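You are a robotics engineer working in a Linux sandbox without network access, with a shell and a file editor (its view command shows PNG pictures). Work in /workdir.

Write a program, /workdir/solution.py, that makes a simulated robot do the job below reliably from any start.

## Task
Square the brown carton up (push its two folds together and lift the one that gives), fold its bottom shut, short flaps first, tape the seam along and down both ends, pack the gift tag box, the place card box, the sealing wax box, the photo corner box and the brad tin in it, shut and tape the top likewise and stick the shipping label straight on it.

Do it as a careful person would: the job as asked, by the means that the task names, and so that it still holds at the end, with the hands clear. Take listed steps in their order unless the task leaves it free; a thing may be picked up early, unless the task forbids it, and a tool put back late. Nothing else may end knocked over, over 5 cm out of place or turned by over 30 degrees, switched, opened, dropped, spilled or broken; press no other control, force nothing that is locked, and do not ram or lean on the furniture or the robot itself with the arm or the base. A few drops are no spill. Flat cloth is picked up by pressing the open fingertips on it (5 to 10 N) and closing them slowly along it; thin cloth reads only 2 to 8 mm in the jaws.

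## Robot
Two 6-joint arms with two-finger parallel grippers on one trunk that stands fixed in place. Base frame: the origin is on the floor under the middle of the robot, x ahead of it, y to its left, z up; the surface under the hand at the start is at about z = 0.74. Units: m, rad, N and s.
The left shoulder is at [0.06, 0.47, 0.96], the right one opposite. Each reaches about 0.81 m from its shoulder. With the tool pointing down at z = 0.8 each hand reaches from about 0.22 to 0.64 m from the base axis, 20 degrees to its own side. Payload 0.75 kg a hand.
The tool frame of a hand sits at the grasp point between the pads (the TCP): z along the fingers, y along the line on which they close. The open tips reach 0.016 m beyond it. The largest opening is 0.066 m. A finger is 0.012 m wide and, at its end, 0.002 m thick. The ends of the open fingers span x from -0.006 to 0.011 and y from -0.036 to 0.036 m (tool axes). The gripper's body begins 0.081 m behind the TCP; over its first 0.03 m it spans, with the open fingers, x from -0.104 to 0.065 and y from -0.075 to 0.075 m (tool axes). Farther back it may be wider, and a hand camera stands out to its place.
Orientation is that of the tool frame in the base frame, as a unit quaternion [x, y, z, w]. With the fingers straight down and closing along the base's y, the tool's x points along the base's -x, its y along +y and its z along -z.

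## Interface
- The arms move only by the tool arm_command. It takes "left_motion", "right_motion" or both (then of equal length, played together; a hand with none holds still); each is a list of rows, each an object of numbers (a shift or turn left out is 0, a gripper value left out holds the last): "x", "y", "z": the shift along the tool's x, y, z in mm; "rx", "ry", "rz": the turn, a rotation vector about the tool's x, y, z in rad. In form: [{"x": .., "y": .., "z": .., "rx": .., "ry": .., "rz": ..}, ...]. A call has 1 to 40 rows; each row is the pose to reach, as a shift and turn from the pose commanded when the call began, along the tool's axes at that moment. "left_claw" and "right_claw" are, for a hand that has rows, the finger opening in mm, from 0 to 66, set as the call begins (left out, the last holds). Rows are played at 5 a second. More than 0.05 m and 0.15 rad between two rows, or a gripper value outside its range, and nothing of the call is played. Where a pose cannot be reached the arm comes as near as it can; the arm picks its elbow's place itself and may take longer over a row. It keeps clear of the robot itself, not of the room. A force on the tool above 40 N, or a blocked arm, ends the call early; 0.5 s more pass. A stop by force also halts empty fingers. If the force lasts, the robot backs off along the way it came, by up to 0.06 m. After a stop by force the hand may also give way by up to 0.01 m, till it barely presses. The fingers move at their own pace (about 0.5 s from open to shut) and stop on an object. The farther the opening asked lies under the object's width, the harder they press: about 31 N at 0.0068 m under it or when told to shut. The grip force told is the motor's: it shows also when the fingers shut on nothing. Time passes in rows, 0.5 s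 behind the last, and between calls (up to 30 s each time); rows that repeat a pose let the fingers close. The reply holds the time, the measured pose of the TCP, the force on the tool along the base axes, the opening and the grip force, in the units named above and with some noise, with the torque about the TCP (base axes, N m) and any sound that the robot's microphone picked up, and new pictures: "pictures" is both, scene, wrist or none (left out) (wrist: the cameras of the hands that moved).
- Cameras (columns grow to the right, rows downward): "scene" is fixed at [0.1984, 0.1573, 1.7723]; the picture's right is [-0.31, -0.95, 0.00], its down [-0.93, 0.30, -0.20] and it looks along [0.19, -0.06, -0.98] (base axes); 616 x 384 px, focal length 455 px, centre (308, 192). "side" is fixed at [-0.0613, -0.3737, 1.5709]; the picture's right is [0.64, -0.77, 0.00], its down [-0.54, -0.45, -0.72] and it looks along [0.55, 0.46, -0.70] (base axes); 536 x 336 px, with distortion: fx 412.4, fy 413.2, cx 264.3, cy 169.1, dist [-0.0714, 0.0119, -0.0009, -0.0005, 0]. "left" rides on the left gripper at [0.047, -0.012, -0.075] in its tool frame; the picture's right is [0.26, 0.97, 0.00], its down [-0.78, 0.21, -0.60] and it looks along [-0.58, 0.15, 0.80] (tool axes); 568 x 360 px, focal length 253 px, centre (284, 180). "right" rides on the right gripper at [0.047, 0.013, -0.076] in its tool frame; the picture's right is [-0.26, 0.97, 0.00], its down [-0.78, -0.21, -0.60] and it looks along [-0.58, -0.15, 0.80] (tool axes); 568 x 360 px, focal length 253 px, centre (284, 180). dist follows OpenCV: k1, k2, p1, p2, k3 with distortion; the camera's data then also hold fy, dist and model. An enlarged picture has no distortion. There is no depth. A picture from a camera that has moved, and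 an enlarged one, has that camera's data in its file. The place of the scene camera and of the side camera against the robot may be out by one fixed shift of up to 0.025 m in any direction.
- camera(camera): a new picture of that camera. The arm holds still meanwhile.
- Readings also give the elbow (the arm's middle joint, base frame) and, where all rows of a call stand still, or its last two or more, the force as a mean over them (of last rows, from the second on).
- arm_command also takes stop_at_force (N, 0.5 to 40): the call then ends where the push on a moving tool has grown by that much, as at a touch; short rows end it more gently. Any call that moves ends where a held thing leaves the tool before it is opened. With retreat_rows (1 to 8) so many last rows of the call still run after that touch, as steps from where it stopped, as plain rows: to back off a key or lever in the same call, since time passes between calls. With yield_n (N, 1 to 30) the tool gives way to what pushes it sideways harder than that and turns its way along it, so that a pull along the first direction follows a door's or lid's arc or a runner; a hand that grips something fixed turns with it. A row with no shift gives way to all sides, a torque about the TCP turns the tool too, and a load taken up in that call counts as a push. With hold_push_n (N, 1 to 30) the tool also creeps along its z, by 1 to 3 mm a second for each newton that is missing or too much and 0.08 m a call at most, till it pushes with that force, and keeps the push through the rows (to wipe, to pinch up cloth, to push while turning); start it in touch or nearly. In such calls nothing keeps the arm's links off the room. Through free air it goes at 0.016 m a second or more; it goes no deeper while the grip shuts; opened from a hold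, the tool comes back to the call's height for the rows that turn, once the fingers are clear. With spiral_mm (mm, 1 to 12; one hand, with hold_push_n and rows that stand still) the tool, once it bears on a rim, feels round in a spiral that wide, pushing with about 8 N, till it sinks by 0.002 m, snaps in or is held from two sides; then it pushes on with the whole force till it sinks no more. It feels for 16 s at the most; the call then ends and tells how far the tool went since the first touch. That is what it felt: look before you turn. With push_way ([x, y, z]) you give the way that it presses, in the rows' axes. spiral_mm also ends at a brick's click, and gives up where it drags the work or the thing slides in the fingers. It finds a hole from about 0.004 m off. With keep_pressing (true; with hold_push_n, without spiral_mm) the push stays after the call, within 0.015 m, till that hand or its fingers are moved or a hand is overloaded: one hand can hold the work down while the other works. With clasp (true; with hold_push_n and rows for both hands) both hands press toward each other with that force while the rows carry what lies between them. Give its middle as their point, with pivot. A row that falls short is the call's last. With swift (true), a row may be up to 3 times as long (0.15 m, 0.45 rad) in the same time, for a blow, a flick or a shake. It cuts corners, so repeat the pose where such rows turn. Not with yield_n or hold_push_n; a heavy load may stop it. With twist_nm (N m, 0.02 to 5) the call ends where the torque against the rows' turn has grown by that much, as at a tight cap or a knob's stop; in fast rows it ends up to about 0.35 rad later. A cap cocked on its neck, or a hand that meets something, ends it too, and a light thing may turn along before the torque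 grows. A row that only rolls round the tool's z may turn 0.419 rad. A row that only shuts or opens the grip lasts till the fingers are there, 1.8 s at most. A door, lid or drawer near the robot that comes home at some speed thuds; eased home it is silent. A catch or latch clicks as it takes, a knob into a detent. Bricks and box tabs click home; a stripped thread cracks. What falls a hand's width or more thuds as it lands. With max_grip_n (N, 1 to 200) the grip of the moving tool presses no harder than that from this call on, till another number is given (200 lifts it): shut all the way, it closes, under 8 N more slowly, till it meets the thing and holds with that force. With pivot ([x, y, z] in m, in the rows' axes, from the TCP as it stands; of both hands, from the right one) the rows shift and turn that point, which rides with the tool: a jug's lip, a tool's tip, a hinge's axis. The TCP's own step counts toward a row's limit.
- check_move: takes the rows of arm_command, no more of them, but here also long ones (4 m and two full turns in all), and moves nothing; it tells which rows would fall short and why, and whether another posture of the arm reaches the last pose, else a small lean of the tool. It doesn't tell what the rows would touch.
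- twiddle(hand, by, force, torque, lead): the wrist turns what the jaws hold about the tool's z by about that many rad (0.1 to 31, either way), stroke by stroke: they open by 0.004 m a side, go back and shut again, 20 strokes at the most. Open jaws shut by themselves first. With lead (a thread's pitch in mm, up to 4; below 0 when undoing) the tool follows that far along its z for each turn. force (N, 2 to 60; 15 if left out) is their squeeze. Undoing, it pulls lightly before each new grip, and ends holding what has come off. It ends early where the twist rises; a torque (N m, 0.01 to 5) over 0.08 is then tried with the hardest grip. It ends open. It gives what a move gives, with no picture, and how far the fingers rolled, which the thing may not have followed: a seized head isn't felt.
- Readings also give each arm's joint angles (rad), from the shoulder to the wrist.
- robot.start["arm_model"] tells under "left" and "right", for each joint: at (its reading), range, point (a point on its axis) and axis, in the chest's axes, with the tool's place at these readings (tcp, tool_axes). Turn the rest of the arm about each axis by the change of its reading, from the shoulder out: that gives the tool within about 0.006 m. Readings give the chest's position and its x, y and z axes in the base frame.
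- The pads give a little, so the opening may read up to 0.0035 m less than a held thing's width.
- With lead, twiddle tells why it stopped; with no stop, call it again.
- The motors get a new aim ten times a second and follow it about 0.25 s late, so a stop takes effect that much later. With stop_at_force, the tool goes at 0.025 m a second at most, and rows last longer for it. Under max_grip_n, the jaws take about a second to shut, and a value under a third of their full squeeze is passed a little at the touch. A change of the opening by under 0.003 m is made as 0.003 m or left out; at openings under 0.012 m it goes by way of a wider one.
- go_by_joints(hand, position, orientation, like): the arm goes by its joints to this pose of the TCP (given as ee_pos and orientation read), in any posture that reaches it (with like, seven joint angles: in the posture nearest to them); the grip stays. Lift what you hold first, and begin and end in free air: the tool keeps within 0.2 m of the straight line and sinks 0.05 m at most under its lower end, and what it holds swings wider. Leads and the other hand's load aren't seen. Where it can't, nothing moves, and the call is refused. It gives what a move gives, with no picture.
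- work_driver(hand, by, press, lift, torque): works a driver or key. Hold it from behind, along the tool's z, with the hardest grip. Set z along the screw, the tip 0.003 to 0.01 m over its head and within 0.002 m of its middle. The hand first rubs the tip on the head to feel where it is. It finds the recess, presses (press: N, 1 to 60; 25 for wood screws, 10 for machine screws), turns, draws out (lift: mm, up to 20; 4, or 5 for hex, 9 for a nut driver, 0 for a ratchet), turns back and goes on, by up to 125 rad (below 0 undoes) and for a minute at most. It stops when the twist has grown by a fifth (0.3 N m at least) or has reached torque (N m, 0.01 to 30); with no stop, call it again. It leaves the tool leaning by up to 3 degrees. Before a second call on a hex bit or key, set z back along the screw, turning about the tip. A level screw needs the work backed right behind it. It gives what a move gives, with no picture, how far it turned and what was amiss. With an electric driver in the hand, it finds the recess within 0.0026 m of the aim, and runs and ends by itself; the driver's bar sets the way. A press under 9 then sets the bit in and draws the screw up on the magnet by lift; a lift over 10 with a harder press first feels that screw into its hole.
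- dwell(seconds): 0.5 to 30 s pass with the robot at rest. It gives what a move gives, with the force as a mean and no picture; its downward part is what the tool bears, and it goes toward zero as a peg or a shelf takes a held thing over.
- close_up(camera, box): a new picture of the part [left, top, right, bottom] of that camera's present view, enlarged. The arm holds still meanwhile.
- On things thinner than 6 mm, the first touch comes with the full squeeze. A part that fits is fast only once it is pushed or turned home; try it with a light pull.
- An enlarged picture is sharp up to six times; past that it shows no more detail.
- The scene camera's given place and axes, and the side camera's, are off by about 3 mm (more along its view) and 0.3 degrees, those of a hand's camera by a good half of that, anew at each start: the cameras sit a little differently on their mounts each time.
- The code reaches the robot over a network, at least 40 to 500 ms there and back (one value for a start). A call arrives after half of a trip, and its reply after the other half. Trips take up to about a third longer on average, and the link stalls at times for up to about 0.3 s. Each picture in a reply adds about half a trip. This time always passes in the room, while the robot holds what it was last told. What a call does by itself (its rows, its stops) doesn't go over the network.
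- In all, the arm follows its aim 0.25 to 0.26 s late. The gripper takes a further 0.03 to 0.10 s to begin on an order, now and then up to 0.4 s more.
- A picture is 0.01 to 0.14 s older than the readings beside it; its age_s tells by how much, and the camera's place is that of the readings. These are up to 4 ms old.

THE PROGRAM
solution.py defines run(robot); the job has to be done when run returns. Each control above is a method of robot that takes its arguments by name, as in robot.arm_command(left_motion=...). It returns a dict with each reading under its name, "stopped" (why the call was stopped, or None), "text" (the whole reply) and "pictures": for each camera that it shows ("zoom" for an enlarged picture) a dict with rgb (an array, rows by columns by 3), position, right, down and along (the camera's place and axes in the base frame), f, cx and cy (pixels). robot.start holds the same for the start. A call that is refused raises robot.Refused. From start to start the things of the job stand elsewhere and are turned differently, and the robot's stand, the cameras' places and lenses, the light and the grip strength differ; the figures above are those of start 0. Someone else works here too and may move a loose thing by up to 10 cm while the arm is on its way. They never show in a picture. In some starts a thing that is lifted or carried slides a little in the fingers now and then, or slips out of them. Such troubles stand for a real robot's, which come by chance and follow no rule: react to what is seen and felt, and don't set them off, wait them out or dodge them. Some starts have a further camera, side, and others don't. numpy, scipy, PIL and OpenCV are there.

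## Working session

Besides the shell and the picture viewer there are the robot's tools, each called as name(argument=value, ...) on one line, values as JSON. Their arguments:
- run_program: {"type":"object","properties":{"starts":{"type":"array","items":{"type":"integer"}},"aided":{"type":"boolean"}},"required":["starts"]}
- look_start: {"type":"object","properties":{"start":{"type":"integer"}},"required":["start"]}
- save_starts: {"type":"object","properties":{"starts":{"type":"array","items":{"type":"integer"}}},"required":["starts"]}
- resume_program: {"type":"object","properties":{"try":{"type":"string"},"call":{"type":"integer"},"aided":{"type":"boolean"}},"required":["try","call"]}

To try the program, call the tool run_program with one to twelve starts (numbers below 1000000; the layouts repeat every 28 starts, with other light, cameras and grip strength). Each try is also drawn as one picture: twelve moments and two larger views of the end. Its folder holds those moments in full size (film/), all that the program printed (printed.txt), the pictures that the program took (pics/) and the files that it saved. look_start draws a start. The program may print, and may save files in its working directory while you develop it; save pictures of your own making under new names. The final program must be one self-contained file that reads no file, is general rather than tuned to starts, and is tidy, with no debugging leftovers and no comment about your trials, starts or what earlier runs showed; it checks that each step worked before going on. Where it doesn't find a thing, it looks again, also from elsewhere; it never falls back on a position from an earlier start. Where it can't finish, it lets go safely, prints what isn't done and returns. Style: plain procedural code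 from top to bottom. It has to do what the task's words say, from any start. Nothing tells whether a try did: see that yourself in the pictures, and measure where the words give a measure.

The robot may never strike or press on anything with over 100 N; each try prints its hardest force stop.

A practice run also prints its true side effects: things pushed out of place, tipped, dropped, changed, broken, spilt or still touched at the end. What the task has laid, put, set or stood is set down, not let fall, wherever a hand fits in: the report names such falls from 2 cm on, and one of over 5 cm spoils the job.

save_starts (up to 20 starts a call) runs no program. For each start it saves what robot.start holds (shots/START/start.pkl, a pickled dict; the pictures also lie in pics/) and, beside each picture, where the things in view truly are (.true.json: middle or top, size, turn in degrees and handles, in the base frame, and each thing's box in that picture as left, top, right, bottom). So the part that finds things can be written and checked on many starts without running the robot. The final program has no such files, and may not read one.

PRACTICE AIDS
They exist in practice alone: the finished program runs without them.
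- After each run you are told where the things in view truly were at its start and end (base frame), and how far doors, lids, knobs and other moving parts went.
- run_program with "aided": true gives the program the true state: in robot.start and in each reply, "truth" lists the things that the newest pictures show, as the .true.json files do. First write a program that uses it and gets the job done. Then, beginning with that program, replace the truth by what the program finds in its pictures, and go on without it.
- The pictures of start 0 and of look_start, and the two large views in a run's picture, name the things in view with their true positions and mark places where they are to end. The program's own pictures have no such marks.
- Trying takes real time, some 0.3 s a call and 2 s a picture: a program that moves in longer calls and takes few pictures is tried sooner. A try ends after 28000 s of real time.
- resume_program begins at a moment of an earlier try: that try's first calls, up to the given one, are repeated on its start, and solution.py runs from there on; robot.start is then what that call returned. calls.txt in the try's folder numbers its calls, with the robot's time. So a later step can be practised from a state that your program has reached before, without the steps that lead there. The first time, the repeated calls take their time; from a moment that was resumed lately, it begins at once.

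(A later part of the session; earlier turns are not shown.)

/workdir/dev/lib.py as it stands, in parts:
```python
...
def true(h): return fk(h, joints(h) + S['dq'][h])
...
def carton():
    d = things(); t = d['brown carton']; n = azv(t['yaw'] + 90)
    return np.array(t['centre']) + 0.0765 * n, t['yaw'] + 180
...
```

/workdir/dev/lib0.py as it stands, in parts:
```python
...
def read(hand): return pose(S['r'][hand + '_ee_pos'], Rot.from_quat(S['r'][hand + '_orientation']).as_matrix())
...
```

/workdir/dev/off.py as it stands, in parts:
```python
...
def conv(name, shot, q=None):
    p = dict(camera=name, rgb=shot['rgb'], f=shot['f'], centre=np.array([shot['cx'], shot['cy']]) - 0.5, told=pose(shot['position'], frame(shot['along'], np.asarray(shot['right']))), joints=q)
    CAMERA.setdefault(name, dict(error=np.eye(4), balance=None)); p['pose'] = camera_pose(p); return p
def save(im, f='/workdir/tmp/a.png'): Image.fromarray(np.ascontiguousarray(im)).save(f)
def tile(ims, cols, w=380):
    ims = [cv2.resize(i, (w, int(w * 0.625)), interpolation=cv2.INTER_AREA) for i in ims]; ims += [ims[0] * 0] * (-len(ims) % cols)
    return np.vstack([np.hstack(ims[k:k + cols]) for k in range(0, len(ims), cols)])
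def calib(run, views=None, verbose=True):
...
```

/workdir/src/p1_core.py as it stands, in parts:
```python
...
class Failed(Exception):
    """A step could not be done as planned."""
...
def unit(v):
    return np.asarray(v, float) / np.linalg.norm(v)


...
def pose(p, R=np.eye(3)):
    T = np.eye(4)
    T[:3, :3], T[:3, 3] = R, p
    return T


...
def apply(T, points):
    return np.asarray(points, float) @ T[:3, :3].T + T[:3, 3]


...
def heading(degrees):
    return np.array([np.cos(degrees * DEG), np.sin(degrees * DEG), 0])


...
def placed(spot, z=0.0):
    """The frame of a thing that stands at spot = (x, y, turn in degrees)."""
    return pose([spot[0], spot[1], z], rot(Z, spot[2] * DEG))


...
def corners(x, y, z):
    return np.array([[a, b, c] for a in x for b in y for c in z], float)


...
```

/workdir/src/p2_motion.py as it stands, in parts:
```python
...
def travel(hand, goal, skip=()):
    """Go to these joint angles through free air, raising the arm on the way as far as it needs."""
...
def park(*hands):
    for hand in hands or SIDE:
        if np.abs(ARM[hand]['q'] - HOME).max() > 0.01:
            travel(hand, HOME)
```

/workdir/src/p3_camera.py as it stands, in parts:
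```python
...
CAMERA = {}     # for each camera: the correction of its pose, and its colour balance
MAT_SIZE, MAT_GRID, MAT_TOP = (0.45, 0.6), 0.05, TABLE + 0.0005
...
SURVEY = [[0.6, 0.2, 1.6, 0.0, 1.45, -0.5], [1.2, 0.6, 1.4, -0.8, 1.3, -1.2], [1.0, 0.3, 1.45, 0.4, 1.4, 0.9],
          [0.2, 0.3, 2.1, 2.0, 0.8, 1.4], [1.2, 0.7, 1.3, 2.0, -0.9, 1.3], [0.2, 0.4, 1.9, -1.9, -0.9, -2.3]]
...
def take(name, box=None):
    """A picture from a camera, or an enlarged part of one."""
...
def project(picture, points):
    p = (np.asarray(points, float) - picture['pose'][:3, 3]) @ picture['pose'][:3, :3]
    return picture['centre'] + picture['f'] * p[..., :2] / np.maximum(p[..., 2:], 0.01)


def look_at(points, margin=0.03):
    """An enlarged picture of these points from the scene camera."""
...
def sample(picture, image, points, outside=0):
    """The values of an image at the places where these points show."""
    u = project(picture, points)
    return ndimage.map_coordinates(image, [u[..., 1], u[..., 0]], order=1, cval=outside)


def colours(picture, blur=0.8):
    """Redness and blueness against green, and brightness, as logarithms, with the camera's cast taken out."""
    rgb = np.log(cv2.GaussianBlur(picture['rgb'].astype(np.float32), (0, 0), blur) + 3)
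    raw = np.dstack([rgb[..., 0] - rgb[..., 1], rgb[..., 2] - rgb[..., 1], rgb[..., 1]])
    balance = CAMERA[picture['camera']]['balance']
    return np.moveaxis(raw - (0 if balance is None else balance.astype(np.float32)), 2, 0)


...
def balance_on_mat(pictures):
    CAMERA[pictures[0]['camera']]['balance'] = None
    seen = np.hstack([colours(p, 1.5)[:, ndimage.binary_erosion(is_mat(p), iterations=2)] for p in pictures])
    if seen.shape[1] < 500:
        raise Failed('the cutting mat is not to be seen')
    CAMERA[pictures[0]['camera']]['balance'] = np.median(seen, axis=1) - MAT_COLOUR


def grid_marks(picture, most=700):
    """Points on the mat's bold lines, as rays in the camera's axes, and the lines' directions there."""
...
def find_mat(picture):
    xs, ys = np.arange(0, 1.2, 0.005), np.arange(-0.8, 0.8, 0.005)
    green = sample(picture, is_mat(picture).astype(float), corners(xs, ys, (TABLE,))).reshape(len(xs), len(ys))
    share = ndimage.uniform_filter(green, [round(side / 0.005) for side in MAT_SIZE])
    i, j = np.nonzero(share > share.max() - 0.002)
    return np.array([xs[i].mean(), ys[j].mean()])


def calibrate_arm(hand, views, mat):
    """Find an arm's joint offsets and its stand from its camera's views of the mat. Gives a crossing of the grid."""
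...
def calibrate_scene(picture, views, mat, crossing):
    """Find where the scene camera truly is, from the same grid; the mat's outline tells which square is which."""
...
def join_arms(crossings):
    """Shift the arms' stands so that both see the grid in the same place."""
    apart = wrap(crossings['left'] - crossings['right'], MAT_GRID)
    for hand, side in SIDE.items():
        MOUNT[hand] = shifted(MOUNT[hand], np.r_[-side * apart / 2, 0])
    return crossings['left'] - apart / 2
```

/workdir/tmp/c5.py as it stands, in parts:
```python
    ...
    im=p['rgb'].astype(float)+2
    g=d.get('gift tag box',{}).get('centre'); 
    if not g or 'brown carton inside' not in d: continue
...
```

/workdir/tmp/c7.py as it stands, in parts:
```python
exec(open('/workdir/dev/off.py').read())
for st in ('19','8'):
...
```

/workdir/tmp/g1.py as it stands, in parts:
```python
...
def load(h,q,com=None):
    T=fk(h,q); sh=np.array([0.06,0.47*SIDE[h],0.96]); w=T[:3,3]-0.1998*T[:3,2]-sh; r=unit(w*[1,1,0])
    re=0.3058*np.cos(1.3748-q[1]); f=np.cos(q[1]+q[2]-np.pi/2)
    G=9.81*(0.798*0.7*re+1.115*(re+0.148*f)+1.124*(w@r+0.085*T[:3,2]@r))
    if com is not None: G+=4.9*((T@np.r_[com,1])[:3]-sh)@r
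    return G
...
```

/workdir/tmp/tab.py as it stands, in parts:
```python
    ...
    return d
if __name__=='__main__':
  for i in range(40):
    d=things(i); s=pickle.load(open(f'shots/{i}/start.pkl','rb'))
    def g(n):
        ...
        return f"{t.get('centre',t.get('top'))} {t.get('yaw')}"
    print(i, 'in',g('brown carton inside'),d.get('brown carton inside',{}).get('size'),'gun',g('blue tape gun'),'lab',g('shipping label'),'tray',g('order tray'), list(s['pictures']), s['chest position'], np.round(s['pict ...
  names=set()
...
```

```bash
cd /workdir && for r in 016 017; do echo "== $r"; grep -v '^import\|^from\|^def run\|finish()' runs/${r}_start5/solution.py | cut -c1-250; cut -c1-200 runs/${r}_start5/printed.txt | head -24; done; cut -c1-200 runs/021_start5/printed.txt; python3 - <<'E'
import json
d=json.load(open('/workdir/shots/5/pics/000_scene.true.json'))
for t in (d if isinstance(d,list) else d.get('things',[])):
    if 'carton' in t['name']: print({k:v for k,v in t.items() if k in('name','centre','size','yaw','top')})
E
```

```text
== 016
    restore(robot, '015_start5', 'down')
    c = [0.43, 0.05, 0.82]
    RL = tool(-90, 32, -90); RR = tool(90, 32, 90)
    snap(c, 0.2)
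    cy = things()['brown carton']['centre']; y0 = cy[1] - 0.09; x = cy[0] - 0.035
    zl, zr = 0.741, 0.748
    go(left=tip([x, 0.21 + y0, 0.75], RL), right=tip([x, -0.18 + y0, 0.765], RR), step=0.008)
    go(left=tip([x, 0.21 + y0, zl], RL), right=tip([x, -0.18 + y0, zr], RR), step=0.005)
    go(left=tip([x, 0.2 + y0, zl], RL), right=tip([x, -0.172 + y0, zr], RR), step=0.005); rep(f'touch {zr}')
    d = 0.015
    r = go(left=tip([x - 0.008, 0.2 + y0 - d, zl], RL), right=tip([x - 0.008, -0.172 + y0 + d, zr], RR), step=0.005); rep('push')
    r = go(right=tip([x - 0.008, -0.172 + y0 + d + 0.004, zr + 0.025], RR), step=0.003); rep('lift')
    snap(c, 0.2); hinges()
    def C(a, r=0.15): return np.array([x, -0.02 + y0 - r * np.cos(a * D2R), 0.7435 + r * np.sin(a * D2R)])
    go(left=tip([x, 0.204 + y0, zl], RL), right=tip(C(10) - 0.008 * Y, RR), step=0.005); snap(c, 0.2); hinges('rel')
    go(right=tip(C(10) - 0.008 * Y - 0.012 * Z, RR), step=0.005)
    go(left=tip([x, 0.2 + y0, zl], RL), right=[tip(C(a) - 0.012 * Z + 0.003 * Y, RR) for a in range(10, 46, 5)], step=0.01); rep('45'); snap(c, 0.2); hinges('45')
    go(right=tip(C(45) - 0.012 * Z - 0.04 * Y, RR)); snap(c, 0.2); hinges('rel45')
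    RL = tool(-90, 50, -90)
    go(left=tip([x, 0.202 + y0, 0.744], RL), right=[tip(C(a) - 0.012 * Z - 0.003 * Y, RR) for a in range(35, 91, 5)], step=0.01); rep('90'); snap(c, 0.2); hinges('90')
    go(right=tip(C(90) - 0.012 * Z - 0.08 * Y, RR)); snap(c, 0.2); hinges('rel90')
    note(robot.dwell(seconds=5)); snap(c, 0.2); hinges('rel90 later')
    mark('sq')
restored 29.0 29.0
touch 0.748 l [0.404 0.23  0.755] err [2.3 0.9 0.2] [ 0.1 -0.3  0.2] F [-8.   7.   4.1] w 0.0 t 34.0
touch 0.748 r [ 0.407 -0.16   0.764] err [ 5.1 -0.5  2.4] [-0.2 -0.4 -0.5] F [-6.  -7.   7.4] w 0.0 t 34.0
push l [0.405 0.229 0.753] err [10.9 14.4 -1.5] [ 0.8 -0.4  1.8] F [ 9.7 14.3  4. ] w 0.0 t 35.6
push r [ 0.409 -0.16   0.763] err [ 14.8 -15.1   1.1] [-0.5 -0.8 -1.3] F [ -3.4 -21.3  12.7] w 0.0 t 35.6
lift l [0.404 0.229 0.753] err [10.3 14.1 -1.1] [ 0.8 -0.9  0.9] F [ 8.1 15.6  5. ] w 0.0 t 38.3
lift r [ 0.406 -0.157  0.781] err [ 11.9 -16.4  -5.2] [-1.2 -0.3 -1.4] F [  1.6 -17.9  -7.5] w 0.0 t 38.3
HINGES  {'c': ([0.426, 0.111, 0.742], -91.0, 0), 'leftW': 9.0, 'LB': 0.0, 'backW': 171.0, 'RT': -0.0, 'LT': 0.0, 'FB': 0.2}
HINGES rel {'c': ([0.424, 0.115, 0.743], -90.0, 1), 'leftW': 2.0, 'LB': 0.0, 'backW': 178.0, 'LT': -0.0, 'FB': 0.3, 'BB': 0.0}
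45 l [0.403 0.229 0.755] err [ 1.2 -0.7  0.1] [-0.1 -0.3 -0.5] F [-5.7  3.5  3.8] w 0.0 t 46.6
45 r [ 0.402 -0.109  0.851] err [0.3 1.2 0.1] [-0.3 -0.3  0.1] F [-0.4 -0.9 -7.3] w 0.0 t 46.6
HINGES 45 {'c': ([0.427, 0.111, 0.743], -90.0, 0), 'leftW': 2.0, 'LB': 0.0, 'backW': 178.0, 'LT': -0.0, 'FB': 0.3, 'BB': 0.0, 'FT': 0.4}
HINGES rel45 {'c': ([0.427, 0.111, 0.743], -90.0, 0), 'leftW': 2.0, 'LB': 0.0, 'LT': -0.0, 'FB': 0.3, 'backW': 178.0, 'FT': 0.4}
90 l [0.407 0.233 0.763] err [ 5.3 -2.6  8.8] [-0.7 -0.9  0.4] F [ 1.3 -1.4 15.2] w 0.0 t 54.8
90 r [ 0.402 -0.01   0.894] err [ 0.2  0.4 -1.3] [-0.4 -0.  -0.2] F [-10.9 -10.3  -1.1] w 0.0 t 54.8
HINGES 90 {'c': ([0.426, 0.109, 0.742], -90.0, 0), 'leftW': 2.0, 'LB': 0.0, 'LT': -0.0, 'FB': 0.3, 'backW': 178.0, 'FT': 0.4, 'BB': 0.0}
HINGES rel90 {'c': ([0.426, 0.109, 0.742], -90.0, 0), 'leftW': 2.0, 'LB': 0.0, 'LT': -0.0, 'FB': 0.3, 'backW': 178.0, 'FT': 0.4, 'BB': 0.0}
HINGES rel90 later {'c': ([0.426, 0.109, 0.742], -90.0, 0), 'leftW': 2.0, 'LB': 0.0, 'LT': -0.0, 'FB': 0.3, 'backW': 178.0, 'FT': 0.4, 'BB': 0.0}
MARK sq clock 64.7
== 017
    restore(robot, '015_start5', 'down')
    c = [0.43, 0.05, 0.82]
    RL = tool(-90, 32, -90); RR = tool(90, 32, 90)
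    snap(c, 0.2)
    cy = things()['brown carton']['centre']; y0 = cy[1] - 0.09; x = cy[0] - 0.035
    zl, zr = 0.741, 0.748
    go(left=tip([x, 0.21 + y0, 0.75], RL), right=tip([x, -0.18 + y0, 0.765], RR), step=0.008)
    go(left=tip([x, 0.21 + y0, zl], RL), right=tip([x, -0.18 + y0, zr], RR), step=0.005)
    go(left=tip([x, 0.2 + y0, zl], RL), right=tip([x, -0.172 + y0, zr], RR), step=0.005)
    d = 0.015
    r = go(left=tip([x - 0.008, 0.2 + y0 - d, zl], RL), right=tip([x - 0.008, -0.172 + y0 + d, zr], RR), step=0.005)
    def C(a, r=0.15): return np.array([x, -0.02 + y0 - r * np.cos(a * D2R), 0.7435 + r * np.sin(a * D2R)])
    A = np.array([x, 0.2 + y0, zl])
    def both(a):
        d = np.interp(a, [2, 15, 30, 120], [0.015, 0.012, 0.005, 0.004]); u = unit(A - C(a))
        return tip(A - d * Y - 0.5 * d * X, RL), tip(C(a) - 0.002 * Y + d * Y - 0.5 * d * X - np.interp(a, [20, 60], [0, 0.006]) * Z, RR)
    def arc(a0, a1):
        w = [both(a) for a in np.arange(a0, a1 + 0.1, 2.5)]
        go(left=[v[0] for v in w], right=[v[1] for v in w], step=0.01); snap(c, 0.2); hinges(str(a1))
    arc(5, 30); arc(32.5, 60); rep('60'); mark('60'); arc(62.5, 90); rep('90')
    go(right=tip(C(90) - 0.012 * Z - 0.09 * Y - 0.03 * Z, RR), step=0.005); snap(c, 0.2); hinges('rel90')
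    note(robot.dwell(seconds=5)); snap(c, 0.2); hinges('rel90 later')
    mark('sq')
restored 29.0 29.0
HINGES 30 {'c': ([0.433, 0.11, 0.742], -93.0, 0), 'leftW': 28.8, 'rightW': 28.8, 'LB': 0.0, 'RB': -0.0, 'backW': 151.2, 'RT': -0.0, 'FB': 0.1}
HINGES 60 {'c': ([0.432, 0.109, 0.742], -93.0, 0), 'leftW': 62.0, 'LB': 0.0, 'rightW': 62.0, 'RB': -0.0, 'backW': 118.0, 'RT': -0.0, 'LT': 0.0}
60 l [0.402 0.23  0.753] err [ 2.6  5.4 -1.2] [ 0.4 -0.3 -0.1] F [-7.8  8.6  4.9] w 0.0 t 42.3
60 r [ 0.407 -0.083  0.888] err [ 7.7 -3.5  7.3] [ 0.3 -0.8 -0.7] F [ -8.2 -13.9   8. ] w 0.0 t 42.3
MARK 60 clock 44.0
HINGES 90 {'c': ([0.429, 0.057, 0.746], -94.0, 2), 'leftW': 112.5, 'rightW': 112.5, 'LB': 0.0, 'RB': -0.0, 'backW': 67.5, 'RT': -0.0, 'LT': 0.0}
90 l [0.406 0.235 0.753] err [ 5.7 10.3 -1.7] [ 0.4 -0.2  0.6] F [-4.3 14.   6.4] w 0.0 t 47.2
90 r [ 0.409 -0.012  0.902] err [ 8.9 -7.3  0.7] [-0.6 -0.4 -0.9] F [ -8.9 -15.9   1. ] w 0.0 t 47.2
HINGES rel90 {'c': ([0.434, 0.05, 0.742], -91.0, 0), 'rightW': 85.1, 'leftW': 85.1, 'RB': -0.0, 'LB': 0.0, 'backW': 94.9, 'BB': 0.0, 'RT': -0.0}
HINGES rel90 later {'c': ([0.435, 0.051, 0.742], -90.0, 0), 'rightW': 84.1, 'leftW': 84.1, 'RB': -0.0, 'LB': 0.0, 'backW': 95.9, 'BB': 0.0, 'RT': -0.0}
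MARK sq clock 60.6
restored 44.0 44.0
95 [0.446, -0.006, 0.754] -90.0 [122.2] [ 6. -8. -3.] 46.8
left away [0.447, 0.024, 0.742] -91.0 [110.2] [ 0.  1. -1.] 51.3
MARK 95 clock 53.1
at 120 [0.447, 0.057, 0.742] -91.0 [122.2] [-0.  0.  2.] 55.8
at 135 [0.448, 0.064, 0.742] -91.0 [135.0] [2. 1. 3.] 58.3
at 150 [0.455, 0.093, 0.742] -90.0 [135.0] [ 8.  7. 31.] 61.0
rel 150 [0.445, 0.063, 0.742] -90.0 [89.9] [-0. -1. -3.] 67.5
MARK sq clock 69.3
{'name': 'brown carton', 'centre': [0.43, 0.09, 0.742], 'size': [0.22, 0.096, 0.004], 'yaw': -90.0}
{'name': 'brown carton inside', 'top': [0.388, 0.09, 0.818], 'size': [0.208, 0.138], 'yaw': -90.0}
{'name': 'brown carton back bottom flap', 'centre': [0.344, -0.06, 0.751]}
{'name': 'brown carton back wall', 'centre': [0.43, -0.06, 0.751]}
{'name': 'brown carton front bottom flap', 'centre': [0.344, 0.09, 0.742]}
{'name': 'brown carton back top flap', 'centre': [0.517, -0.06, 0.751]}
{'name': 'brown carton left bottom flap', 'centre': [0.348, 0.125, 0.748]}
{'name': 'brown carton left wall', 'centre': [0.43, 0.125, 0.748]}
```

```bash
cd /workdir && cat tmp/tab.py | head -12; cat > tmp/s1.py <<'E'
exec(open('/workdir/dev/off.py').read())
import json
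def shot(i):
    CAMERA.clear(); s=pickle.load(open(f'shots/{i}/start.pkl','rb')); p=conv('scene',s['pictures']['scene']); balance_on_mat([p])
    d=json.load(open(f'shots/{i}/pics/000_scene.true.json')); d={t['name']:t for t in (d if isinstance(d,list) else d['things'])}
    return p,d
if __name__=='__main__':
    R={}; crops=[]
    for i in range(40):
        p,d=shot(i); c=colours(p,0.5); row=[]
        for n in ('gift tag box','place card box','sealing wax box','photo corner box','brad tin','shipping label','blue tape gun'):
            if n not in d: continue
            l,t,r,b=[int(round(v)) for v in d[n]['box']]; R.setdefault(n,[]).append(c[:,max(t,0):b,max(l,0):r].reshape(3,-1))
    ims=[]
    for n,v in R.items():
        v=np.hstack(v); H=np.histogram2d(v[1],v[0],bins=100,range=[[-1.5,1.5],[-1.5,1.5]])[0]; im=np.clip(np.log1p(H)/np.log1p(H.max())*255,0,255).astype(np.uint8); im=cv2.resize(cv2.applyColorMap(im,cv2.COLORMAP_INFERNO)[...,::-1],(300,300),interpolation=0).copy()
        for k in range(0,300,50): im[k,::4]=150; im[::4,k]=150
        cv2.putText(im,n,(2,12),0,0.45,(255,255,255)); ims.append(im)
    ims.append(ims[0]*0); save(np.vstack([np.hstack(ims[:4]),np.hstack(ims[4:])]))
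E
python3 tmp/s1.py
```

```text
import json,pickle,glob,numpy as np
def things(i):
    d={}
    for f in glob.glob(f'shots/{i}/pics/*.true.json'):
        for t in json.load(open(f))['things']: d[t['name']]=t
    return d
if __name__=='__main__':
  for i in range(40):
    d=things(i); s=pickle.load(open(f'shots/{i}/start.pkl','rb'))
    def g(n):
        t=d.get(n)
        if not t: return '-'
```

View /workdir/tmp/a.png

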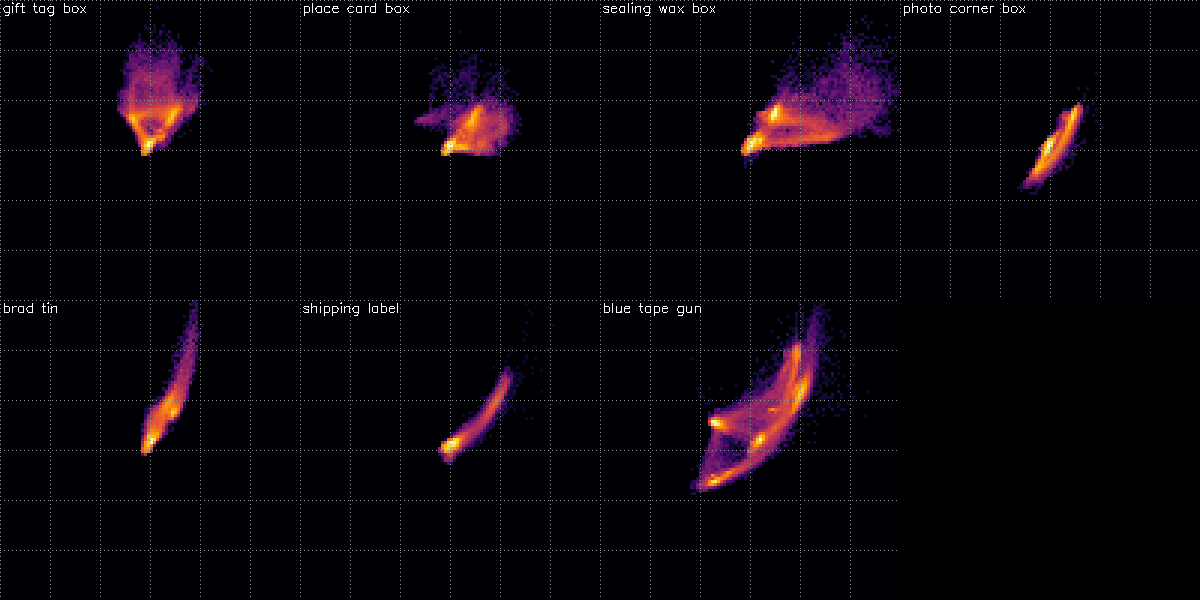

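```bash
cd /workdir && cat >> dev/off.py <<'E'
def rect(p, z, x0, x1, y0, y1, res=0.0005, grid=0.02):
    xs = np.arange(x1, x0, -res); ys = np.arange(y1, y0, -res)
    u = project(p, corners(xs, ys, (z,))).reshape(len(xs), len(ys), 2).astype(np.float32)
    im = cv2.remap(p['rgb'], u[..., 0], u[..., 1], cv2.INTER_CUBIC)
    for x in np.arange(np.ceil(x0 / grid) * grid, x1, grid) if grid else []:
        r = int(round((x1 - x) / res)); im[r:r + 1, ::5] = (255, 255, 0); cv2.putText(im, f'{x:.2f}', (0, r), 0, 0.35, (255, 255, 0))
    for y in np.arange(np.ceil(y0 / grid) * grid, y1, grid) if grid else []:
        c = int(round((y1 - y) / res)); im[::5, c:c + 1] = (255, 255, 0); cv2.putText(im, f'{y:.2f}', (c, 10), 0, 0.3, (255, 255, 0))
    return im
E
python3 - <<'E'
exec(open('/workdir/dev/off.py').read())
d,P,V,g=calib('runs/089_start19'); a=rect(P['tray'],0.773,0.37,0.70,0.13,0.36)
c=colours(P['tray'])
for n,p in dict(green=(0.62,0.312,0.773),pink=(0.62,0.223,0.775),red=(0.485,0.307,0.769),blue=(0.51,0.219,0.771),gold=(0.43,0.221,0.767),tray=(0.55,0.25,0.745),white=(0.43,0.21,0.767)).items(): print(n,[round(float(sample(P['tray'],k,np.array([p]))[0]),2) for k in c])
d,P,V,g=calib('runs/089_start8'); b=rect(P['gun'],0.785,0.33,0.66,-0.40,-0.08)
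save(np.hstack([a[:655],b[:655]]))
E
```

```text
089_start19 L [ 1.   0.7  0.1 -2.9  1.4  1.2] R [ 2.   0.3 -0.  -6.4 -1.2  0.1] grid [48.2 37.8] apart [-12.   4.] scene [ -3. -12.  -4.] 0.67 good [5, 5] t3
green [-0.17, -0.36, 5.36]
pink [0.18, -0.03, 5.49]
red [0.77, -0.25, 4.64]
blue [-0.09, 0.18, 5.07]
gold [0.25, -0.51, 5.15]
tray [0.2, -0.32, 5.39]
white [0.07, -0.16, 5.32]
089_start8 L [ 0.8 -0.4 -0.3 -1.9 -1.8 -1.1] R [-0.9 -0.8  0.   3.1 -0.1 -1.2] grid [ 4.8 40.9] apart [ 7. -2.] scene [14. 10. -7.] 0.74 good [6, 6] t3
```

View /workdir/tmp/a.png

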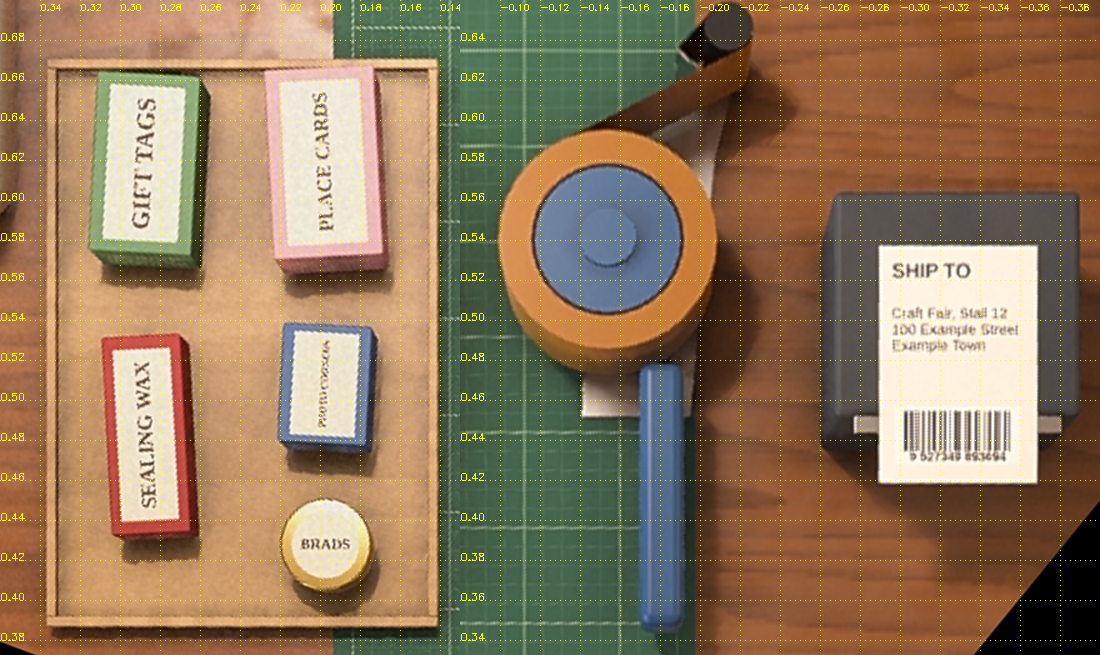

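```bash
cd /workdir && cat >> src/p3_camera.py <<'E'


def survey(hand, mat, nudge):
    """Calibrate one arm from pictures of the mat."""
    views = []
    for q in SURVEY:
        travel(hand, q + np.array([nudge, 0, 0, 0, 0, nudge]))
        views.append(take(hand))
    park(hand)
    balance_on_mat(views)
    for view in views:
        view['marks'] = grid_marks(view)
    before = ARM[hand]['offset']
    crossing, good = calibrate_arm(hand, views, mat)
    ARM[hand]['q'] = ARM[hand]['q'] + ARM[hand]['offset'] - before
    return crossing, good, views


def calibrate():
    """Bring both arms and the scene camera into the frame of the cutting mat's grid."""
    BLOCKS['unknown'] = [((0.9, 0, 0), 0.8, 2, 0.82), ((0.95, 0, 0), 0.3, 0.4, 1.05)]
    park()
    whole = take('scene')
    balance_on_mat([whole])
    mat = find_mat(whole)
    picture = look_at(corners(mat[0] + np.array([-0.22, 0.22]), mat[1] + np.array([-0.3, 0.3]), (TABLE,)), 0)
    balance_on_mat([picture])
    picture['marks'] = grid_marks(picture)
    crossings, views = {}, []
    for hand in SIDE:
        for nudge in (0, 0.15, -0.15):
            crossings[hand], good, seen = survey(hand, mat, nudge)
            if good >= 5:
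                break
        else:
            raise Failed(f'the {hand} arm could not be calibrated')
        views += seen
    if calibrate_scene(picture, views, mat, join_arms(crossings)) < 0.4:
        raise Failed('the scene camera could not be calibrated')
    STATE['mat'] = find_mat(whole)
E
sed -i 's/    return x\[15:\], sum(np.sum.*/    return x[15:], sum(np.sum(np.abs(line_misses(view, x[15:])) < 1.5) > max(80, 0.45 * len(view["lines"][1])) for view in views)/; s/view\["lines"\]/view['"'"'lines'"'"']/' src/p3_camera.py
cat > src/p4_seeing.py <<'E'


# ------------------------------------------------------------------ seeing

SPOT = {}       # for each thing, where it was last seen: x, y and turn in degrees
PALETTE = dict(grey=(0.04, -0.08), card=(0.26, -0.4), wood=(0.53, -0.63), orange=(0.45, -1.0), mat=(-0.35, -0.27),
               green=(-0.17, -0.36), pink=(0.21, -0.03), red=(0.85, -0.2), blue=(-0.22, 0.24))
# For each thing to pack: length, width, height and the colours of its box.
ITEMS = {'place card box': (0.095, 0.055, 0.03, 'pink red'), 'gift tag box': (0.09, 0.052, 0.028, 'green mat'),
         'sealing wax box': (0.1, 0.04, 0.024, 'red'), 'photo corner box': (0.06, 0.045, 0.026, 'blue'),
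         'brad tin': (0.046, 0.046, 0.022, 'card wood orange')}
TRAY_FLOOR, LABEL_HEIGHT, GUN_MIDDLE = 0.745, 0.815, 0.769
LENGTH, BREADTH, HEIGHT, FLAP = 0.227, 0.153, 0.096, (0.076, 0.072)
# For each way the carton rests: the turn of its axes (length, breadth, toward the open end) and its middle's height.
STANCES = {'lying': (rot(X, -np.pi / 2), TABLE + BREADTH / 2 + 0.001), 'inverted': (np.eye(3), 0.864), 'upright': (np.eye(3), 0.791)}


def share(picture, names):
    """For each pixel, how far it has one of the named colours, from 0 to 1."""
    if 'shares' not in picture:
        red, blue, light = colours(picture)
        far = np.array([(red - r) ** 2 + (blue - b) ** 2 for r, b in PALETTE.values()])
        weight = np.exp((far.min(0) - far) / 0.015)
        lit = np.clip((light - 3.2) / 0.4, 0, 1)
        shares = picture['shares'] = dict(zip(PALETTE, weight / weight.sum(0) * lit))
        bright = np.clip((light - 4.75) / 0.3, 0, 1)
        shares['white'] = shares['grey'] * bright
        shares['dark'] = 1 - lit + (shares['grey'] + shares['pink']) * (1 - bright)
        shares['pink'] = shares['pink'] * bright
    return sum(picture['shares'][name] for name in names.split())


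def clue(picture, names):
    """For each pixel: 1 where it has one of these colours, -1 where it hasn't, 0 where the robot may hide it."""
    return 2 * share(picture, names) - 1 + (0 if 'dark' in names else share(picture, 'dark'))


def paint(picture, parts):
    """An image of which part shows where. A part is (number, points of a convex body); later ones cover earlier ones."""
    image = np.zeros(picture['rgb'].shape[:2], np.uint8)
    for number, points in parts:
        cv2.fillConvexPoly(image, cv2.convexHull(np.round(16 * project(picture, points)).astype(np.int32)), number, shift=4)
    return image


def agreement(picture, parts, clues):
    """How well the parts agree with the clues, one for each number: in sum, and as a mean from -1 to 1."""
    image = paint(picture, parts)
    u, v, w, h = cv2.boundingRect(image)
    image = image[v:v + h, u:u + w]
    total = sum(float(field[v:v + h, u:u + w][image == k + 1].sum()) for k, field in enumerate(clues))
    return total, total / max(np.count_nonzero(image), 1)


def climb(score, x, steps, rounds=5):
    """Search from x for the highest score, in ever finer steps."""
    x = np.array(x, float)
    best = score(x)
    for moves in (np.diag(steps)[np.flatnonzero(steps)] / 2 ** k for k in range(rounds)):
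        for _ in range(15):
            start = x
            for move in list(moves) + [None]:
                for trial in [2 * x - start] if move is None else [x + move, x - move]:
                    value = score(trial)
                    if value > best:
                        best, x = value, trial
                        break
            if x is start:
                break
    return x


def on_plane(picture, pixels, z):
    """The points at this height that show at these pixels."""
    C = picture['pose']
    d = ((np.asarray(pixels) - picture['centre']) / picture['f']) @ C[:3, :2].T + C[:3, 2]
    return C[:3, 3] + d * (z - C[2, 3]) / np.minimum(d[..., 2:], -0.01)


def scan(picture, model, clues, guess, reach, turns):
    """The place within reach of the guess, and the turn, at which a model agrees best with the clues."""
    found = []
    small = [cv2.resize(field.astype(np.float32), None, fx=0.5, fy=0.5, interpolation=cv2.INTER_AREA) for field in clues]
    z = np.mean(model(guess)[-1][1][:, 2])
    middle = on_plane(picture, np.array(picture['rgb'].shape[1::-1]) / 2, z)
    for turn in turns:
        image = paint(picture, model(np.r_[middle[:2], guess[2] + turn, guess[3:]]))[::2, ::2]
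        u, v, w, h = cv2.boundingRect(image)
        anchor = np.clip((project(picture, middle) / 2 - [u, v]).astype(int), 0, [w - 1, h - 1])
        score = sum(cv2.filter2D(field, -1, (image[v:v + h, u:u + w] == k + 1).astype(np.float32), anchor=tuple(anchor.tolist()),
                                 borderType=cv2.BORDER_CONSTANT) for k, field in enumerate(small))
        spots = on_plane(picture, 2 * np.stack(np.indices(score.shape)[::-1], -1), z)[..., :2]
        score[np.linalg.norm(spots - guess[:2], axis=2) > reach] = -1e9
        found.append((score.max(), np.r_[spots.reshape(-1, 2)[score.argmax()], guess[2] + turn, guess[3:]]))
    return max(found, key=lambda option: option[0])[1]


def disc(x, y, radius, heights):
    return np.array([[x + radius * np.cos(a), y + radius * np.sin(a), z] for a in np.arange(16) * np.pi / 8 for z in heights])


def shape_of(name):
    """A thing's parts in its own frame, and the colours that they show in."""
    if name == 'tape gun':
        return [(1, corners((-0.19, -0.062), (-0.037, -0.017), (0.757, 0.781))), (2, disc(0, 0, 0.053, (0.748, 0.797))),
                (1, disc(0, 0, 0.037, (0.798,)))], ['blue', 'orange']
    if name == 'label':
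        return [(1, corners((-0.025, 0.08), (-0.052, 0.052), (LABEL_HEIGHT,))),
                (2, corners((-0.057, 0.057), (-0.038, 0.038), (LABEL_HEIGHT,)))], ['dark', 'white']
    if name == 'tray':
        return [(1, corners((-0.145, 0.145), (-0.1, 0.1), (TABLE, 0.751)))], ['card white pink red blue green']
    length, breadth, height, paints = ITEMS[name]
    a, b, top = length / 2, breadth / 2, TRAY_FLOOR + height
    if length == breadth:
        return [(1, disc(0, 0, a + 0.01, (top,))), (2, disc(0, 0, a - 0.0055, (top,)))], [paints, 'white']
    return [(1, corners((-a, a), (-b, b), (TRAY_FLOOR, top))),
            (2, corners((0.0065 - a, a - 0.0065), (0.0065 - b, b - 0.0065), (top,)))], [paints, 'white']


def find(name, picture, guess, reach=0.0, swing=0):
    """Where a thing is in a picture, within reach and swing of the guess, and how well it matches there."""
    parts, paints = shape_of(name)
    clues = [clue(picture, names) for names in paints]

    def model(spot):
        return [(number, apply(placed(spot), points)) for number, points in parts]

    if reach:
        guess = scan(picture, model, clues, np.array(guess, float), reach, np.arange(-swing, swing + 1, 8))
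    spot = climb(lambda x: agreement(picture, model(x), clues)[0], guess, [0.004, 0.004, 4 * (name != 'brad tin')])
    return spot, agreement(picture, model(spot), clues)[1]


def around(spot, reach, top=0.8):
    return corners(spot[0] + np.array([-reach, reach]), spot[1] + np.array([-reach, reach]), (TABLE, top))


def part_of(spot, x, y, a, b, top, turn=0):
    """A box to keep clear of, given in the frame of a thing."""
    return (*apply(placed(spot), [x, y, 0])[:2], spot[2] + turn), a, b, top


def remember(name, spot):
    SPOT[name] = np.array(spot, float)
    if name == 'tape gun':
        BLOCKS[name] = [part_of(spot, 0, 0, 0.052, 0.022, 0.802, turn) for turn in (0, 45, 90, 135)] + [
            part_of(spot, -0.126, -0.027, 0.066, 0.012, 0.784), part_of(spot, 0.075, -0.043, 0.045, 0.03, 0.798)]
    elif name == 'label':
        BLOCKS['feeder'] = [part_of(spot, 0.026, 0, 0.062, 0.062, LABEL_HEIGHT)]
    elif name == 'tray':
        BLOCKS[name] = [part_of(spot, 0, 0, 0.145, 0.1, 0.752)]
    else:
        length, breadth, height, _ = ITEMS[name]
        BLOCKS[name] = [part_of(spot, 0, 0, length / 2, breadth / 2, TRAY_FLOOR + height)]


def look_for(name, guess=None, reach=0.13, swing=40):
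    """Find a thing with the scene camera: first widely, then close up; if need be once more, with the hands away."""
    guess = SPOT[name] if guess is None else guess
    size = np.abs(np.vstack([points for _, points in shape_of(name)[0]])[:, :2]).max()
    for wider in (0, 0.1):
        spot = find(name, look_at(around(guess, reach + wider + size / 2), 0), guess, reach + wider, swing)[0]
        picture = look_at(np.vstack([apply(placed(spot), points) for _, points in shape_of(name)[0]]), 0.04)
        spot, match = find(name, picture, spot, 0.03, 8)
        if match > 0.3:
            return remember(name, spot)
        park(*[hand for hand in SIDE if not len(ARM[hand]['held'])])
    raise Failed(f'the {name} is not to be seen')


def find_leaflet():
    """Keep clear of the leaflet that stands on the far side of the mat: all that is white there."""
    mat = STATE['mat']
    picture = CAMERA['scene']['whole']
    spots = corners(mat[0] + np.arange(0.05, 0.3, 0.005), mat[1] + np.arange(-0.24, 0.24, 0.005), (TABLE,))
    white = spots[sample(picture, ndimage.minimum_filter(share(picture, 'white'), 3), spots) > 0.5]
    if len(white) < 50:
        return
    turn = max(range(-30, 31, 3), key=lambda t: np.percentile((white - np.r_[mat, 0]) @ heading(t), 1) - mat @ heading(t)[:2] * 0)
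    foot = (*mat, turn)
    near = np.percentile((white - np.r_[mat, 0]) @ heading(turn), 0.5)
    BLOCKS['leaflet'] = [part_of(foot, near + 0.1 + 0.3 * rise, 0, 0.1, 0.22, TABLE + rise + 0.09) for rise in (0, 0.09, 0.18)]


def carton_parts(stance, x):
    """The carton's panels. x holds its spot, the angle between its walls and how far each flap of the open end is shut."""
    if stance == 'flat':
        return [(1, apply(placed(x), corners((-0.185, 0.185), (-0.123, 0.123), (TABLE, TABLE + 0.009))))]
    axes, middle = STANCES[stance]
    side = BREADTH * heading(x[3] if stance != 'lying' else 180 - x[3])
    ring = np.array([-LENGTH * X - side, LENGTH * X - side, LENGTH * X + side, -LENGTH * X + side]) / 2
    T = placed(x, middle - (stance == 'lying') * (BREADTH - side[1]) / 2) @ pose([0, 0, 0], axes)
    panels = []
    for k in range(4):
        edge = ring[[k, (k + 1) % 4]]
        inward = np.cross(Z, unit(edge[1] - edge[0]))
        hinge = edge + 0.004 * unit(edge[1] - edge[0]) * [[1], [-1]]
        panels.append(np.vstack([edge + HEIGHT / 2 * Z, edge - HEIGHT / 2 * Z]))
        for end, angle in ((1, x[4 + k] * DEG), (-1, np.pi / 2 * STATE['taped'])):
            out = FLAP[k % 2] * (end * Z * np.cos(angle) + inward * np.sin(angle))
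            panels.append(np.vstack([hinge, hinge + out]) + end * HEIGHT / 2 * Z)
    return [(1, apply(T, panel)) for panel in panels]


def card_clue(picture):
    """Where a picture shows the carton. Before the mat, all that is brown is taken for it."""
    mat = paint(picture, [(1, corners(*[m + np.array([0.01 - s / 2, s / 2 - 0.01]) for m, s in zip(STATE['mat'], MAT_SIZE)], (TABLE,)))])
    others = paint(picture, [(1, apply(placed(spot), corners((-a - 0.004, a + 0.004), (-b - 0.004, b + 0.004), (TABLE, top))))
                             for name in ('tray', 'tape gun') for spot, a, b, top in BLOCKS.get(name, [])])
    brown = share(picture, 'card') + share(picture, 'wood orange') * np.where(mat, 1, -0.4)
    return brown * (others == 0) - share(picture, 'mat green blue') - 0.5 * share(picture, 'white')


def fit_carton(pictures, stance, guess, reach, swing):
    """The carton's spot, wall angle and flap angles in these pictures, and how well it matches there."""
    clues = [[card_clue(picture)] for picture in pictures]
    area = sum(np.count_nonzero(paint(picture, carton_parts(stance, guess))) for picture in pictures)
    spread = np.array([10] + [20] * 4)

    def score(x):
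        parts = carton_parts(stance, x)
        seen = sum(agreement(picture, parts, fields)[0] for picture, fields in zip(pictures, clues))
        return seen / area - 0.002 * np.sum(((x - guess)[3:] / spread) ** 2)

    x = guess
    if reach:
        x = scan(pictures[0], lambda y: carton_parts(stance, y), clues[0], guess, reach, np.arange(-swing, swing + 1, 6))
    x = climb(score, x, [0.008, 0.008, 4] + [0] * 5, 2)
    x = climb(score, x, [0.004, 0.004, 2] + [8 * (stance != 'flat')] * 5, 4)
    return x, agreement(pictures[0], carton_parts(stance, x), clues[0])[1]
E
cat > tmp/s2.py <<'E'
exec(open('/workdir/dev/off.py').read())
def outline(p,parts,im=None):
    im=p['rgb'].copy() if im is None else im; L=paint(p,parts); e=(cv2.dilate(L,np.ones((2,2),np.uint8))!=cv2.erode(L,np.ones((2,2),np.uint8))); im[e]=(255,0,255); return im
ims=[]
for st in ('19','8'):
    d,P,V,g=calib('runs/089_start'+st,verbose=False); mat=STATE['mat']=find_mat(P['scene']); STATE['taped']=0; BLOCKS.clear(); print(mat)
    for n,pic,guess,reach,sw in [('tape gun','gun',(mat[0],mat[1]-0.25,0),0.15,40),('label','gun',(mat[0]-0.05,mat[1]-0.42,0),0.17,48)]+[(n,'tray',(mat[0]-0.04,mat[1]+0.345,0),0.2,40) for n in list(ITEMS)+['tray']]:
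        t=time.time(); s,m=find(n,P[pic],guess,reach,sw); remember(n,s); print(n,np.round(s,4),round(m,2),d['truth'].get(n,{}).get('centre'),'%.1f'%(time.time()-t))
        P[pic]['show']=outline(P[pic],[(k,apply(placed(s),q)) for k,q in shape_of(n)[0]],P[pic].get('show'))
    t=time.time(); x,m=fit_carton([P['mat']],'flat',np.array([*mat,90,90,0,0,0,0.]),0.2,42); print(x,m,time.time()-t)
    find_leaflet(); print(BLOCKS['leaflet'][0])
    c=card_clue(P['mat']); ims+=[P['gun']['show'],P['tray']['show'],outline(P['mat'],carton_parts('flat',x),np.dstack([(c*120+128).astype(np.uint8)]*3))]
save(tile(ims,3,500))
E
python3 tmp/s2.py
```

```text
[ 0.585 -0.1  ]
tape gun [ 0.6466 -0.3882 -1.    ] 0.8 None 0.2
label [ 0.4856 -0.5487 -7.    ] 0.87 None 0.1
place card box [0.6189 0.1988 3.    ] 0.65 [0.62, 0.2, 0.76] 0.2
gift tag box [ 0.6187  0.2883 -2.    ] 0.72 [0.62, 0.29, 0.759] 0.1
sealing wax box [0.4838 0.2885 3.    ] 0.62 [0.485, 0.29, 0.757] 0.1
photo corner box [ 0.5082  0.198  -2.25  ] 0.6 [0.51, 0.2, 0.758] 0.1
brad tin [ 0.432   0.1978 24.    ] 0.84 [0.43, 0.2, 0.756] 0.1
tray [0.5347 0.2429 0.    ] 0.96 None 0.1
[ 0.5029 -0.1033 98.     90.      0.      0.      0.      0.    ] 0.9810735357999397 0.13506793975830078
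((np.float64(0.8336886846639164), np.float64(-0.15286041173840187), -12), 0.1, 0.22, 0.83)
[0.5405 0.1032]
tape gun [ 0.5385 -0.1539  0.    ] 0.13 None 0.1
label [ 0.4705 -0.3245 -0.25  ] 0.82 None 0.1
place card box [0.5754 0.4014 2.25  ] 0.64 [0.57, 0.4, 0.76] 0.1
gift tag box [ 0.5751  0.4921 -1.75  ] 0.67 [0.57, 0.49, 0.759] 0.1
sealing wax box [0.4403 0.4921 2.    ] 0.63 [0.435, 0.49, 0.757] 0.1
photo corner box [ 0.4639  0.4016 -3.75  ] 0.56 [0.46, 0.4, 0.758] 0.1
brad tin [  0.3857   0.4016 -16.    ] 0.91 [0.38, 0.4, 0.756] 0.1
tray [0.4906 0.446  0.    ] 0.9 None 0.1
[ 0.486  0.115 90.    90.     0.     0.     0.     0.   ] 0.9746175916317649 0.12382292747497559
((np.float64(0.8254545454545454), np.float64(0.10318181818181893), 0), 0.1, 0.22, 0.83)
```

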